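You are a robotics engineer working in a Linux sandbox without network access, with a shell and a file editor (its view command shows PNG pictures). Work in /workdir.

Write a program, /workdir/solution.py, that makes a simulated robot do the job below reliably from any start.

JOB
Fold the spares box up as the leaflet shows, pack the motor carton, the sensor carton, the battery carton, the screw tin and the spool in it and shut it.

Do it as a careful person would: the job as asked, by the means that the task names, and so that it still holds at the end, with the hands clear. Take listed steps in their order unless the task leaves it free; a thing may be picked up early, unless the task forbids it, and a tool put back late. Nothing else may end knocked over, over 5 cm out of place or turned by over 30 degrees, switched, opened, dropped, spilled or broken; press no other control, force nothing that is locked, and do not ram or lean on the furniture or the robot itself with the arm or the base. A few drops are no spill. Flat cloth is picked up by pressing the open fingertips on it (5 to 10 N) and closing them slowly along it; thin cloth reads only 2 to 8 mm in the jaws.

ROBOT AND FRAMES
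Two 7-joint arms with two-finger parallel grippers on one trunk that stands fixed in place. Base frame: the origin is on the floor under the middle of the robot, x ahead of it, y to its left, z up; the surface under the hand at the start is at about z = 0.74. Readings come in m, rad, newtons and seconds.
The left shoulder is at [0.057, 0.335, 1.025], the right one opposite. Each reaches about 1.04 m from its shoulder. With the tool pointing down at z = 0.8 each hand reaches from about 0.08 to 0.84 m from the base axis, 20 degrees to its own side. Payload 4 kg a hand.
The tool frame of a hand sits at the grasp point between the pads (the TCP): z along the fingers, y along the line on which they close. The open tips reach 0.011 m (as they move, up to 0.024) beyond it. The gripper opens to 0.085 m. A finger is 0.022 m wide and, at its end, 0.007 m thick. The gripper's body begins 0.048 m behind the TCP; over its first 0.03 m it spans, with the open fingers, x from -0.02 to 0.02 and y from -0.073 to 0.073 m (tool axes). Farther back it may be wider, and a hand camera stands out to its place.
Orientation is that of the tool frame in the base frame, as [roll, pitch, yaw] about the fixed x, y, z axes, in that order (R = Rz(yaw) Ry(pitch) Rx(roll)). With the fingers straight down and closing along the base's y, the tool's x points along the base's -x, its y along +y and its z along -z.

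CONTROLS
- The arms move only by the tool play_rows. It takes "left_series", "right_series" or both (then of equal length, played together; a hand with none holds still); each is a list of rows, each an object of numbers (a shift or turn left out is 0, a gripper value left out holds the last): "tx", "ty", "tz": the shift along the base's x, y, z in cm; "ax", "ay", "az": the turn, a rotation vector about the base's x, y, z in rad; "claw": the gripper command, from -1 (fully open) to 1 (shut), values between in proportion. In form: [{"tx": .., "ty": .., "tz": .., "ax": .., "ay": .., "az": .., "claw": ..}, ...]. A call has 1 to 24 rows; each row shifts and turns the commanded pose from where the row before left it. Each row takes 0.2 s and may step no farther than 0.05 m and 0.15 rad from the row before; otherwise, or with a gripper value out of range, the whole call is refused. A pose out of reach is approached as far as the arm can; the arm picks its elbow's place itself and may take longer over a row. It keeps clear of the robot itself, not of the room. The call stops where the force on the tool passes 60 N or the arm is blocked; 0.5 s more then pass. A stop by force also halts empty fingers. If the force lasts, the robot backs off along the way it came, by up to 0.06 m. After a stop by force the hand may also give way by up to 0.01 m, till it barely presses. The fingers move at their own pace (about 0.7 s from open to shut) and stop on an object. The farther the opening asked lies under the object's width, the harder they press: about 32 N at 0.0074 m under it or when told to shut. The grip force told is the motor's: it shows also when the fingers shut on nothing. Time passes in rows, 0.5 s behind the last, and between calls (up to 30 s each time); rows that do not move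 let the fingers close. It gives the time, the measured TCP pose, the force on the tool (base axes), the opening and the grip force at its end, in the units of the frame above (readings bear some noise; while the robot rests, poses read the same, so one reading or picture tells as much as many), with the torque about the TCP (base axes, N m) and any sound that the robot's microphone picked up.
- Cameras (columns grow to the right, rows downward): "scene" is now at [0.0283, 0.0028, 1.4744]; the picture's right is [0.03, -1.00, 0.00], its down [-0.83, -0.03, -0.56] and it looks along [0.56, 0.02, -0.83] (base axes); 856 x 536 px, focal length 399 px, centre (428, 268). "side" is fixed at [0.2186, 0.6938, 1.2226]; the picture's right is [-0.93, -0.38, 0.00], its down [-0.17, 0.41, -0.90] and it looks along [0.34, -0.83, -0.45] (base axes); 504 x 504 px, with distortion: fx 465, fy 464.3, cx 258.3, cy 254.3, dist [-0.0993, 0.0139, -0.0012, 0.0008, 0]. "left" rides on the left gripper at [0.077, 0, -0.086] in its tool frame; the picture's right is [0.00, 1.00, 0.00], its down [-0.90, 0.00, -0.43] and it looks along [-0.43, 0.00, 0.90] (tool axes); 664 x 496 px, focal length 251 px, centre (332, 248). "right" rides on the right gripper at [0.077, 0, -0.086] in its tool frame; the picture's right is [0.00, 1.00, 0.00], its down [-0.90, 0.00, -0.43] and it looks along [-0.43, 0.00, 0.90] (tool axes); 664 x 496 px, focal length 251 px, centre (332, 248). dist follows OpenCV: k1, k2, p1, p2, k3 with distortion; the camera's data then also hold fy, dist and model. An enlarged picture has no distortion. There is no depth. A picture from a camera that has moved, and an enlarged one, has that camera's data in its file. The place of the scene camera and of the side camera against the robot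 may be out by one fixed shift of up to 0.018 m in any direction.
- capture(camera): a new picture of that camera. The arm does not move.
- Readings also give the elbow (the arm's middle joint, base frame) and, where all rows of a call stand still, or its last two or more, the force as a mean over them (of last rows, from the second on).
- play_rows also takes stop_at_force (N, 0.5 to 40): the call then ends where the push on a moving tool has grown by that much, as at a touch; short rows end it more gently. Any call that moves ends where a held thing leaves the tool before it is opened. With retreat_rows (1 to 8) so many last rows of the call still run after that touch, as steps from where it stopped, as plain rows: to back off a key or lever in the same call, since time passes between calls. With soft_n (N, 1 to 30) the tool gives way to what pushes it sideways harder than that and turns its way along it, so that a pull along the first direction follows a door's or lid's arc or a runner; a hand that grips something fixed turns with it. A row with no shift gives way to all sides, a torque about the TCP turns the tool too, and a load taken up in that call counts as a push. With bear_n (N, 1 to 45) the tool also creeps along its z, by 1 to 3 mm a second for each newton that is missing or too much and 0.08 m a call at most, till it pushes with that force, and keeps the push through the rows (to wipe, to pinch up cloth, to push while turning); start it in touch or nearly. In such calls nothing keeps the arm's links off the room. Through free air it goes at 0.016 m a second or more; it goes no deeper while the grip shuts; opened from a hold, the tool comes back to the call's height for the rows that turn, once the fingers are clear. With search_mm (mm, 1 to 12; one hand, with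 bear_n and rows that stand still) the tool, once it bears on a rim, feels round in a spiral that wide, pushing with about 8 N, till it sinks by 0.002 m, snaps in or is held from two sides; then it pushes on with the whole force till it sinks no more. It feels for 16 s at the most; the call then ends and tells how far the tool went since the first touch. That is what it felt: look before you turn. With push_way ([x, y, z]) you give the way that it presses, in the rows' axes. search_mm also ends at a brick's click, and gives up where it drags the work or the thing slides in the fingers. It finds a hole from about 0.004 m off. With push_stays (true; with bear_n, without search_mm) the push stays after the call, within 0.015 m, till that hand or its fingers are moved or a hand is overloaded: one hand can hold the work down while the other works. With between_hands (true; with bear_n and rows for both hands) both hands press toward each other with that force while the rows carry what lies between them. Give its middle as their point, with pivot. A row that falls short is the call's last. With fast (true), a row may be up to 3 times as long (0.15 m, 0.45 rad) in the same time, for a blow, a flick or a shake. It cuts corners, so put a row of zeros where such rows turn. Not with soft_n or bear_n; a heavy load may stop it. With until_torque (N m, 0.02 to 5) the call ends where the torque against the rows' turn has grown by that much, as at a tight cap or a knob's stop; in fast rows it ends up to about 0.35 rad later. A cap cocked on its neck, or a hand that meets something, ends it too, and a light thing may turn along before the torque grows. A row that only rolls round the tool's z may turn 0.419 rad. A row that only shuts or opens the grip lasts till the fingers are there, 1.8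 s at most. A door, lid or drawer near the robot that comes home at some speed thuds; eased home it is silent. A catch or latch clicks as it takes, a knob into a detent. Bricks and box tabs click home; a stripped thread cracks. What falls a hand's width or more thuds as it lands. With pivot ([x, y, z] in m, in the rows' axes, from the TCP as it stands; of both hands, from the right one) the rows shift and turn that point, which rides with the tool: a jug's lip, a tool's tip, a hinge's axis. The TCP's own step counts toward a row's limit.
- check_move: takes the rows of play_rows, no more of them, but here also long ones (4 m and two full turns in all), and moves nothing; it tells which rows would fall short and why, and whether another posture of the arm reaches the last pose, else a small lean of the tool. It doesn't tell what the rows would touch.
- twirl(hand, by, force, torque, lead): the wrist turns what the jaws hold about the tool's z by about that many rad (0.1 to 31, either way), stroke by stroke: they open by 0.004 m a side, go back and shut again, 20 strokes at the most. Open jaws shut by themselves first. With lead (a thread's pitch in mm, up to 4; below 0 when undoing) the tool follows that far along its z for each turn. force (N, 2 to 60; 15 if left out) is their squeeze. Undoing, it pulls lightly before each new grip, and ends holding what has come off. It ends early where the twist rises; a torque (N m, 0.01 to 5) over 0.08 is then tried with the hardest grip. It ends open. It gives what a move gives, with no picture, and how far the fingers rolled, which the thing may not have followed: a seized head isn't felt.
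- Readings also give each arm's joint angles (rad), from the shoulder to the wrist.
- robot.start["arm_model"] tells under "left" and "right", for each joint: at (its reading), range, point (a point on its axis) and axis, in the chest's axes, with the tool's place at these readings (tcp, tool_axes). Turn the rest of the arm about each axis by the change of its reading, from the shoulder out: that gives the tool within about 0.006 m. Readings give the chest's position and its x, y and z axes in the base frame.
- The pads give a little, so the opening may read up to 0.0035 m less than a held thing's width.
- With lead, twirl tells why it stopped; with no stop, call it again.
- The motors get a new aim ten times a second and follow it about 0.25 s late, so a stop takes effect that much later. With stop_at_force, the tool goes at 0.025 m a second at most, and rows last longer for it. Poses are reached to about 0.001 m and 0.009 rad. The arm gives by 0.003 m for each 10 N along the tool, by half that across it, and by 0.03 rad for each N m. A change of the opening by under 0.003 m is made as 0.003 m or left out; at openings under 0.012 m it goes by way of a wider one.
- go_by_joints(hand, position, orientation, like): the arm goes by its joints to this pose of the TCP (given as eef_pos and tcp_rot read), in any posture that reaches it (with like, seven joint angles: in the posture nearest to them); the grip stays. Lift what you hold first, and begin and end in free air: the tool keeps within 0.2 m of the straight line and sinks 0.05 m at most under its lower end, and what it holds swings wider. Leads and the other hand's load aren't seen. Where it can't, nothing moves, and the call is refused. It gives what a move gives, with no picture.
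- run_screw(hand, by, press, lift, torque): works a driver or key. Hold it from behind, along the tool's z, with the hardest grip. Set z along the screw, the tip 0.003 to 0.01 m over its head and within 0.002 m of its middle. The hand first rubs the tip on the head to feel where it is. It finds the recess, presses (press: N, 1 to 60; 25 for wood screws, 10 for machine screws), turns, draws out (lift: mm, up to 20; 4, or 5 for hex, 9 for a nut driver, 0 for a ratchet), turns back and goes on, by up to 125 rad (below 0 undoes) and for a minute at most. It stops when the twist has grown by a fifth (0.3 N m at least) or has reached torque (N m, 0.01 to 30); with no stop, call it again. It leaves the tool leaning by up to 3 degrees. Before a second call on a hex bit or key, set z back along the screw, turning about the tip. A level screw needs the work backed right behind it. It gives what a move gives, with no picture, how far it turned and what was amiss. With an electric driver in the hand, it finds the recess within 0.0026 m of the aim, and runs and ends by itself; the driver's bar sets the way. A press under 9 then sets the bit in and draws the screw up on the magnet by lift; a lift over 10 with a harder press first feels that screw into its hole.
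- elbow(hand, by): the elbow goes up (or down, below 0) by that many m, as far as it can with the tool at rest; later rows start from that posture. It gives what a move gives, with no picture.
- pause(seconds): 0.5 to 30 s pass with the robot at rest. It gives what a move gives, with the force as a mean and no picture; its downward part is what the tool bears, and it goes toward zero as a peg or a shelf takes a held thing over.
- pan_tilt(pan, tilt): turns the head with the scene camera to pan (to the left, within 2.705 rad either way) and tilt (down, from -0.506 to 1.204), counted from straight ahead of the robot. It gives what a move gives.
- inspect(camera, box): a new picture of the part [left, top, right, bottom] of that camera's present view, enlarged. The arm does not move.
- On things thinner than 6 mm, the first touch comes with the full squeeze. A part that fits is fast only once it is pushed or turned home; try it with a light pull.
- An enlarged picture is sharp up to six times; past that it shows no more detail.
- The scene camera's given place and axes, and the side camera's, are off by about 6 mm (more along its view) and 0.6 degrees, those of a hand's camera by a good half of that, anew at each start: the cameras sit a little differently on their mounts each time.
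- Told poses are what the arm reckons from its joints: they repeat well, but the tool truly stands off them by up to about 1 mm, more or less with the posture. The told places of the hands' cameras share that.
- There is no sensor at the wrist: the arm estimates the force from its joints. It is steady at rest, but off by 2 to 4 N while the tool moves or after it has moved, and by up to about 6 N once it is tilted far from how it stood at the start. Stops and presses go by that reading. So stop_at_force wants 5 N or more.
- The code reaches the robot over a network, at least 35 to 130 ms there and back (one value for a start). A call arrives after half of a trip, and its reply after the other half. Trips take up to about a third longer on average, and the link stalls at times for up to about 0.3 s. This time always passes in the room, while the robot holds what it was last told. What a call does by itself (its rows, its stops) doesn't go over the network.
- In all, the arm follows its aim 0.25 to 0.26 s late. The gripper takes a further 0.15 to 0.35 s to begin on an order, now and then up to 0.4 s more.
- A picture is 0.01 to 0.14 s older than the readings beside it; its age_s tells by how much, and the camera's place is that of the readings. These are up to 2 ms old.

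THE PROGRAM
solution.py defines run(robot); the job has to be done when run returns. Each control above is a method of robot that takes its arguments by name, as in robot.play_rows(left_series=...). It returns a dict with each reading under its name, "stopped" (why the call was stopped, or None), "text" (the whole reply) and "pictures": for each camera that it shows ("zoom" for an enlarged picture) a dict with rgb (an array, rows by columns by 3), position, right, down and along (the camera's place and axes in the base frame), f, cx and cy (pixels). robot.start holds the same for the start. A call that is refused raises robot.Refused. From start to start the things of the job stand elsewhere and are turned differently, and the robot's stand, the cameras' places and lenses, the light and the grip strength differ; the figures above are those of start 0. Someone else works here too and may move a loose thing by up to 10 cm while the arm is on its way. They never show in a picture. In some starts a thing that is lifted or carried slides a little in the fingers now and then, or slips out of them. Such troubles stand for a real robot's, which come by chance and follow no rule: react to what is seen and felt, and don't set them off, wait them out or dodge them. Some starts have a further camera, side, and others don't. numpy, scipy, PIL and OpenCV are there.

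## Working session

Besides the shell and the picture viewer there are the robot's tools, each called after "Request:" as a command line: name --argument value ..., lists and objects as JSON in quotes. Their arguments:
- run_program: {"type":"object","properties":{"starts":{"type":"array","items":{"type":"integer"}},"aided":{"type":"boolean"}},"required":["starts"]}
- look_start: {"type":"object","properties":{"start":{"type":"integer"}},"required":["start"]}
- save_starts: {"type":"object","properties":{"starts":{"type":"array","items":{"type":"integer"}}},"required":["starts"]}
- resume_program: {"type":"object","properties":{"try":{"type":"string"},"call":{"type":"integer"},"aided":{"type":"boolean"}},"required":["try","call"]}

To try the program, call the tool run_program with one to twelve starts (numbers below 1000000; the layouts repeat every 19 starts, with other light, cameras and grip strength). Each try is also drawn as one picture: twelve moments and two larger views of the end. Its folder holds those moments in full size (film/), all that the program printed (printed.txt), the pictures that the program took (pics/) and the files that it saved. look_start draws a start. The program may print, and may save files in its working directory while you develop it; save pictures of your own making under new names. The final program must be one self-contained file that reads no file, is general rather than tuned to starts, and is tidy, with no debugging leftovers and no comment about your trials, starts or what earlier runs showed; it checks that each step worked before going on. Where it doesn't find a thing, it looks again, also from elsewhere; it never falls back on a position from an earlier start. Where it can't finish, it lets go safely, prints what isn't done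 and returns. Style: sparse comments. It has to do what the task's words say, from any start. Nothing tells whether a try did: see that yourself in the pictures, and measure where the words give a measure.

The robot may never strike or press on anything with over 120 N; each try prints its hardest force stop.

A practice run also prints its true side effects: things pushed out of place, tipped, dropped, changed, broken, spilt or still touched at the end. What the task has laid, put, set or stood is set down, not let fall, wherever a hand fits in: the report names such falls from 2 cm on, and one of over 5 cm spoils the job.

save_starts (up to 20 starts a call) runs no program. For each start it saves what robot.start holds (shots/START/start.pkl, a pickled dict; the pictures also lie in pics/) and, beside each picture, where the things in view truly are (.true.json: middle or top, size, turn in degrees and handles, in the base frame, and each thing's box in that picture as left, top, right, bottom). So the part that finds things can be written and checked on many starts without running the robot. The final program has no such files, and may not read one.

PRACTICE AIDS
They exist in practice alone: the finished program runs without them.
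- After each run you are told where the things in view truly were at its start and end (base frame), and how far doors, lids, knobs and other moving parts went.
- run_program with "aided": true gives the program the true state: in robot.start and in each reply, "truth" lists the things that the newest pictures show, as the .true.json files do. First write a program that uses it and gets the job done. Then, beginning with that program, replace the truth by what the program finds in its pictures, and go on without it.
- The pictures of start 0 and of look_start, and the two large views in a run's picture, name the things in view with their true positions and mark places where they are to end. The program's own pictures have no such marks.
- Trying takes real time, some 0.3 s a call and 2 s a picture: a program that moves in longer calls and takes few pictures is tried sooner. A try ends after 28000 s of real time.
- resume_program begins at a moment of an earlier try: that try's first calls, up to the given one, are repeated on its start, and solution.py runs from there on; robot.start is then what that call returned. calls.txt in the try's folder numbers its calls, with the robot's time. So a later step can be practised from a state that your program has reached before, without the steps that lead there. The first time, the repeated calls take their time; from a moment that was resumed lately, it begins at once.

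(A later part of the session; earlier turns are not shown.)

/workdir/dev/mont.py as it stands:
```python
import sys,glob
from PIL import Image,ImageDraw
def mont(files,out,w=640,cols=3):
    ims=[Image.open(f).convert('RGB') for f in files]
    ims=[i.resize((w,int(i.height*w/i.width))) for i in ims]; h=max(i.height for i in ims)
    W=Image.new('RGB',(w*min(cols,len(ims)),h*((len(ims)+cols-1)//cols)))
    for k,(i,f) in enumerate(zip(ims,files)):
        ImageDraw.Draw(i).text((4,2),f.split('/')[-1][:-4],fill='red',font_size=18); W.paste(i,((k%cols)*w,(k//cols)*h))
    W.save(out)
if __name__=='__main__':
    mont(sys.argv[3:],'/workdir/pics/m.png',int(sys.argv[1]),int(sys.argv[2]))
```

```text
truly, at the start (base frame, m): spares box middle [0.399, 0.109, 0.741], turned 9.0 degrees; motor carton middle [0.583, 0.184, 0.75], turned -57.0 degrees; spares box inside top [0.398, 0.111, 0.743], turned 9.0 degrees; sensor carton middle [0.559, 0.277, 0.749], turned -115.0 degrees; battery carton middle [0.599, 0.046, 0.748], turned 126.0 degrees; screw tin middle [0.666, 0.215, 0.748], turned 113.0 degrees; spool middle [0.619, -0.041, 0.749], turned 130.0 degrees; alcohol bottle middle [0.403, -0.258, 0.786], turned -90.0 degrees; contact cleaner bottle middle [0.525, -0.258, 0.79], turned -90.0 degrees; glue remover bottle middle [0.465, -0.258, 0.777], turned -90.0 degrees; spares box inner wall middle [0.423, -0.044, 0.741], turned to 0.0 degrees (shut 90.0, open 0.0); spares box right lid wing middle [0.472, 0.322, 0.741], turned to 0.0 degrees (shut 90.0, open 0.0); spares box wall top middle [0.418, -0.017, 0.741], turned to -0.0 degrees (shut 90.0, open 0.0); spares box front wall middle [0.414, 0.01, 0.741], turned to -0.0 degrees (shut 90.0, open 0.0); flux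 bottle middle [0.342, -0.258, 0.772], turned -90.0 degrees; spares box lid flap middle [0.354, 0.393, 0.741], turned to 0.0 degrees (shut 90.0, open 0.0)
truly, at the end (base frame, m): spares box middle [0.428, 0.086, 0.741], turned 0.0 degrees; motor carton middle [0.391, 0.059, 0.753], turned -180.0 degrees; spares box inside top [0.428, 0.088, 0.743], turned 0.0 degrees; sensor carton middle [0.473, 0.116, 0.752], turned 0.0 degrees; battery carton middle [0.467, 0.063, 0.751], turned -180.0 degrees; screw tin middle [0.374, 0.114, 0.751], turned 113.0 degrees; spool middle [0.421, 0.124, 0.752], turned 128.0 degrees; cleaning caddy middle [0.37, -0.45, 0.754], turned -90.0 degrees; alcohol bottle middle [0.403, -0.258, 0.786], turned -90.0 degrees; glue remover bottle middle [0.465, -0.258, 0.777], turned -90.0 degrees; flux bottle middle [0.342, -0.258, 0.772], turned -90.0 degrees; blue cloth middle [0.559, -0.449, 0.75], its own corners [[0.497, -0.311, 0.741], [0.496, -0.597, 0.741], [0.639, -0.588, 0.741], [0.61, -0.297, 0.743]], 45% lying open; contact cleaner bottle middle [0.525, -0.258, 0.79], turned -90.0 degrees; lens fluid bottle middle [0.285, -0.258, 0.781], turned -90.0 degrees; spares box back wall middle [0.428, 0.164, 0.766], turned to 87.4 degrees (shut 90.0, open 0.0); spares box left back ear middle [0.363, 0.16, 0.766], turned to 89.4 degrees (shut 90.0, open 0.0)
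truly, parts that move: spares box inner wall turns from 90 (shut) to 0 (open) degrees: 0 at the start, 0 to 123.3 on the way, 89.1 at the end; spares box right lid wing turns from 90 (shut) to 0 (open) degrees: 0 at the start, 0 to 168 on the way, 100.4 at the end; spares box wall top turns from 90 (shut) to 0 (open) degrees: -0 at the start, -0 to 95 on the way, 90 at the end; spares box front wall turns from 90 (shut) to 0 (open) degrees: -0 at the start, -0.1 to 91 on the way, 89.4 at the end; spares box lid flap turns from 90 (shut) to 0 (open) degrees: 0 at the start, 0 to 106.2 on the way, 87.1 at the end; spares box lid turns from 90 (shut) to 0 (open) degrees: 0 at the start, -0.6 to 92.4 on the way, 92.4 at the end; spares box left back ear turns from 90 (shut) to 0 (open) degrees: 0 at the start, -21.8 to 148.3 on the way, 89.4 at the end; spares box back wall turns from 90 (shut) to 0 (open) degrees: 0 at the start, -0.1 to 90.5 on the way, 87.4 at the end
make room: the sensor carton is not in the fingers

start 415: the program ran to its end; ended at 960 s after 479 calls; force stops 0; side effects: none; picture: runs/091_start415/film.png
truly, at the start (base frame, m): spares box middle [0.372, -0.038, 0.741], turned -168.0 degrees; motor carton middle [0.607, 0.109, 0.75], turned 59.0 degrees; spares box inside top [0.372, -0.04, 0.743], turned -168.0 degrees; sensor carton middle [0.537, 0.199, 0.749], turned -84.0 degrees; battery carton middle [0.602, 0.015, 0.748], turned -16.0 degrees; screw tin middle [0.656, -0.287, 0.748], turned 70.0 degrees; spool middle [0.611, -0.13, 0.749], turned 148.0 degrees; spares box left lid wing middle [0.517, -0.21, 0.741], turned to 0.0 degrees (shut 90.0, open 0.0); spares box left back ear middle [0.506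, -0.111, 0.741], turned to 0.0 degrees (shut 90.0, open 0.0); spares box lid middle [0.414, -0.23, 0.741], turned to 0.0 degrees (shut 90.0, open 0.0); spares box back wall middle [0.394, -0.137, 0.741], turned to -0.0 degrees (shut 90.0, open 0.0); spares box lid flap middle [0.433, -0.319, 0.741], turned to 0.0 degrees (shut 90.0, open 0.0); spares box left front ear middle [0.463, 0.087, 0.741], turned to -0.0 degrees (shut 90.0, open 0.0); contact cleaner bottle middle [0.525, -0.408, 0.79], turned -90.0 degrees; spares box left side middle [0.485, -0.013, 0.741], turned to 0.0 degrees (shut 90.0, open 0.0); glue remover bottle middle [0.465, -0.408, 0.777], turned -90.0 degrees
truly, at the end (base frame, m): spares box middle [0.435, 0.023, 0.741], turned -179.0 degrees; motor carton middle [0.399, 0.049, 0.753], turned 1.0 degrees; spares box inside top [0.435, 0.021, 0.743], turned -179.0 degrees; sensor carton middle [0.481, -0.006, 0.752], turned -180.0 degrees; battery carton middle [0.474, 0.048, 0.751], turned 1.0 degrees; screw tin middle [0.384, -0.005, 0.751], turned 71.0 degrees; spool middle [0.428, -0.017, 0.752], turned -150.0 degrees; alcohol bottle middle [0.403, -0.408, 0.786], turned -90.0 degrees; glue remover bottle middle [0.465, -0.408, 0.777], turned -90.0 degrees; flux bottle middle [0.342, -0.408, 0.772], turned -90.0 degrees; contact cleaner bottle middle [0.525, -0.408, 0.79], turned -90.0 degrees; lens fluid bottle middle [0.285, -0.408, 0.781], turned -90.0 degrees; main controller module middle [0.525, 0.497, 0.746], turned -90.0 degrees; cleaning caddy middle [0.37, -0.6, 0.754], turned -90.0 degrees; motor driver module middle [0.587, 0.51, 0.75], turned -90.0 degrees; blue cloth middle [0.558, -0.599, 0.75], its own corners [[0.496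, -0.461, 0.741], [0.496, -0.747, 0.741], [0.639, -0.738, 0.741], [0.61, -0.447, 0.743]], 45% lying open
truly, parts that move: spares box left lid wing turns from 90 (shut) to 0 (open) degrees: 0 at the start, 0 to 168.1 on the way, 100.5 at the end; spares box left back ear turns from 90 (shut) to 0 (open) degrees: 0 at the start, -11.6 to 148.3 on the way, 89.4 at the end; spares box lid turns from 90 (shut) to 0 (open) degrees: 0 at the start, -0.7 to 92.3 on the way, 92.3 at the end; spares box back wall turns from 90 (shut) to 0 (open) degrees: -0 at the start, -0.1 to 90.5 on the way, 87.4 at the end; spares box lid flap turns from 90 (shut) to 0 (open) degrees: 0 at the start, 0 to 112.2 on the way, 87.2 at the end; spares box left front ear turns from 90 (shut) to 0 (open) degrees: -0 at the start, -11.6 to 146.7 on the way, 89.6 at the end; spares box left side turns from 90 (shut) to 0 (open) degrees: 0 at the start, 0 to 140.1 on the way, 89.6 at the end; spares box right lid wing turns from 90 (shut) to 0 (open) degrees: 0 at the start, 0 to 166.3 on the way, 99.4 at the end

start 416: the program ran to its end; ended at 965 s after 469 calls; force stops 0; side effects: none; picture: runs/091_start416/film.png
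truly, at the start (base frame, m): spares box middle [0.434, 0.066, 0.741], turned 12.0 degrees; motor carton middle [0.732, 0.218, 0.75], turned 19.0 degrees; spares box inside top [0.434, 0.067, 0.743], turned 12.0 degrees; sensor carton middle [0.721, 0.001, 0.749], turned -81.0 degrees; battery carton middle [0.612, -0.096, 0.748], turned -11.0 degrees; screw tin middle [0.645, 0.076, 0.748], turned -140.0 degrees; spool middle [0.622, -0.183, 0.749], turned 86.0 degrees; spares box right back ear middle [0.527, 0.187, 0.741], turned to 0.0 degrees (shut 90.0, open 0.0); spares box right lid wing middle [0.497, 0.282, 0.741], turned to 0.0 degrees (shut 90.0, open 0.0); alcohol bottle middle [0.453, -0.358, 0.786], turned -90.0 degrees; glue remover bottle middle [0.515, -0.358, 0.777], turned -90.0 degrees; contact cleaner bottle middle [0.575, -0.358, 0.79], turned -90.0 degrees; spares box right side middle [0.548, 0.089, 0.741], turned to 0.0 degrees (shut 90.0, open 0.0); spares box back wall middle [0.414, 0.164, 0.741], turned to 0.0 degrees (shut 90.0, open 0.0); spares box lid middle [0.395, 0.258, 0.741], turned to 0.0 degrees (shut 90.0, open 0.0); flux bottle middle [0.392, -0.358, 0.772], turned -90.0 degrees
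truly, at the end (base frame, m): spares box middle [0.443, 0.016, 0.741], turned 0.0 degrees; motor carton middle [0.407, -0.009, 0.753], turned 1.0 degrees; spares box inside top [0.443, 0.018, 0.743], turned 0.0 degrees; sensor carton middle [0.489, 0.046, 0.752], turned -180.0 degrees; battery carton middle [0.482, -0.008, 0.751], turned 0.0 degrees; screw tin middle [0.39, 0.045, 0.751], turned -141.0 degrees; spool middle [0.436, 0.056, 0.752], turned 86.0 degrees; alcohol bottle middle [0.453, -0.358, 0.786], turned -90.0 degrees; flux bottle middle [0.392, -0.358, 0.772], turned -90.0 degrees; lens fluid bottle middle [0.335, -0.358, 0.781], turned -90.0 degrees; glue remover bottle middle [0.515, -0.358, 0.777], turned -90.0 degrees; cleaning caddy middle [0.42, -0.55, 0.754], turned -90.0 degrees; contact cleaner bottle middle [0.575, -0.358, 0.79], turned -90.0 degrees; main controller module middle [0.575, 0.547, 0.746], turned -90.0 degrees; blue cloth middle [0.609, -0.549, 0.75], its own corners [[0.547, -0.411, 0.741], [0.546, -0.697, 0.741], [0.689, -0.688, 0.741], [0.66, -0.397, 0.743]], 45% lying open; motor driver module middle [0.637, 0.56, 0.75], turned -90.0 degrees
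truly, parts that move: spares box right back ear turns from 90 (shut) to 0 (open) degrees: 0 at the start, -12.7 to 146.5 on the way, 89.4 at the end; spares box right lid wing turns from 90 (shut) to 0 (open) degrees: 0 at the start, 0 to 168.5 on the way, 100.7 at the end; spares box right side turns from 90 (shut) to 0 (open) degrees: 0 at the start, 0 to 140.6 on the way, 89.6 at the end; spares box back wall turns from 90 (shut) to 0 (open) degrees: 0 at the start, 0 to 90.5 on the way, 87.5 at the end; spares box lid turns from 90 (shut) to 0 (open) degrees: 0 at the start, -0.6 to 93.3 on the way, 93.3 at the end; spares box lid flap turns from 90 (shut) to 0 (open) degrees: -0 at the start, -0 to 107 on the way, 86.4 at the end; spares box left back ear turns from 90 (shut) to 0 (open) degrees: 0 at the start, -21.5 to 147.8 on the way, 89.4 at the end; spares box left lid wing turns from 90 (shut) to 0 (open) degrees: 0 at the start, 0 to 168 on the way, 100.5 at the end
```

```bash
cd /workdir
cmp solution.py runs/091_start416/solution.py && cmp solution.py dev/final_v6.py && echo same; grep -n -E "open\(|pickle|truth|imwrite" solution.py; ls runs/091_start416/film | tr '\n' ' '
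python3 dev/mont.py 400 4 $(for s in 385 394 400 402 404 406 408 409 411 413 415 416; do ls runs/091_start$s/film/* | tail -1; done)
```

```text
same
00_0s.png 01_40s.png 02_82s.png 03_107s.png 04_157s.png 05_228s.png 06_318s.png 07_444s.png 08_617s.png 09_727s.png 10_852s.png 11_965s.png 
```

View /workdir/pics/m.png

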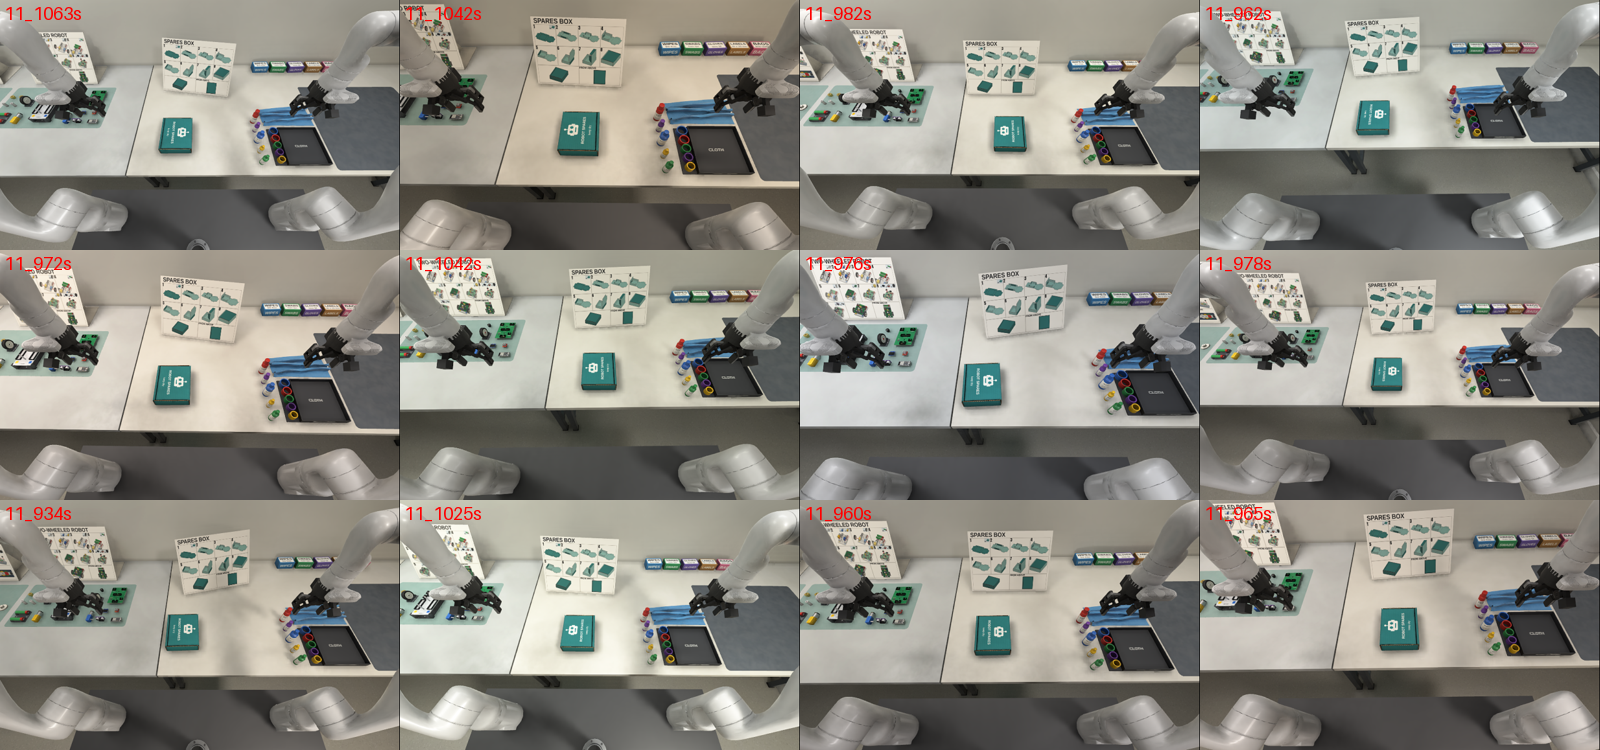

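```bash
cd /workdir && cmp solution.py dev/final_v6.py && echo identical && python3 -m py_compile solution.py && wc -l solution.py && grep -nE "open\(|pickle|np\.load|imread|imwrite|truth" solution.py | head
```

```text
identical
1570 solution.py
```

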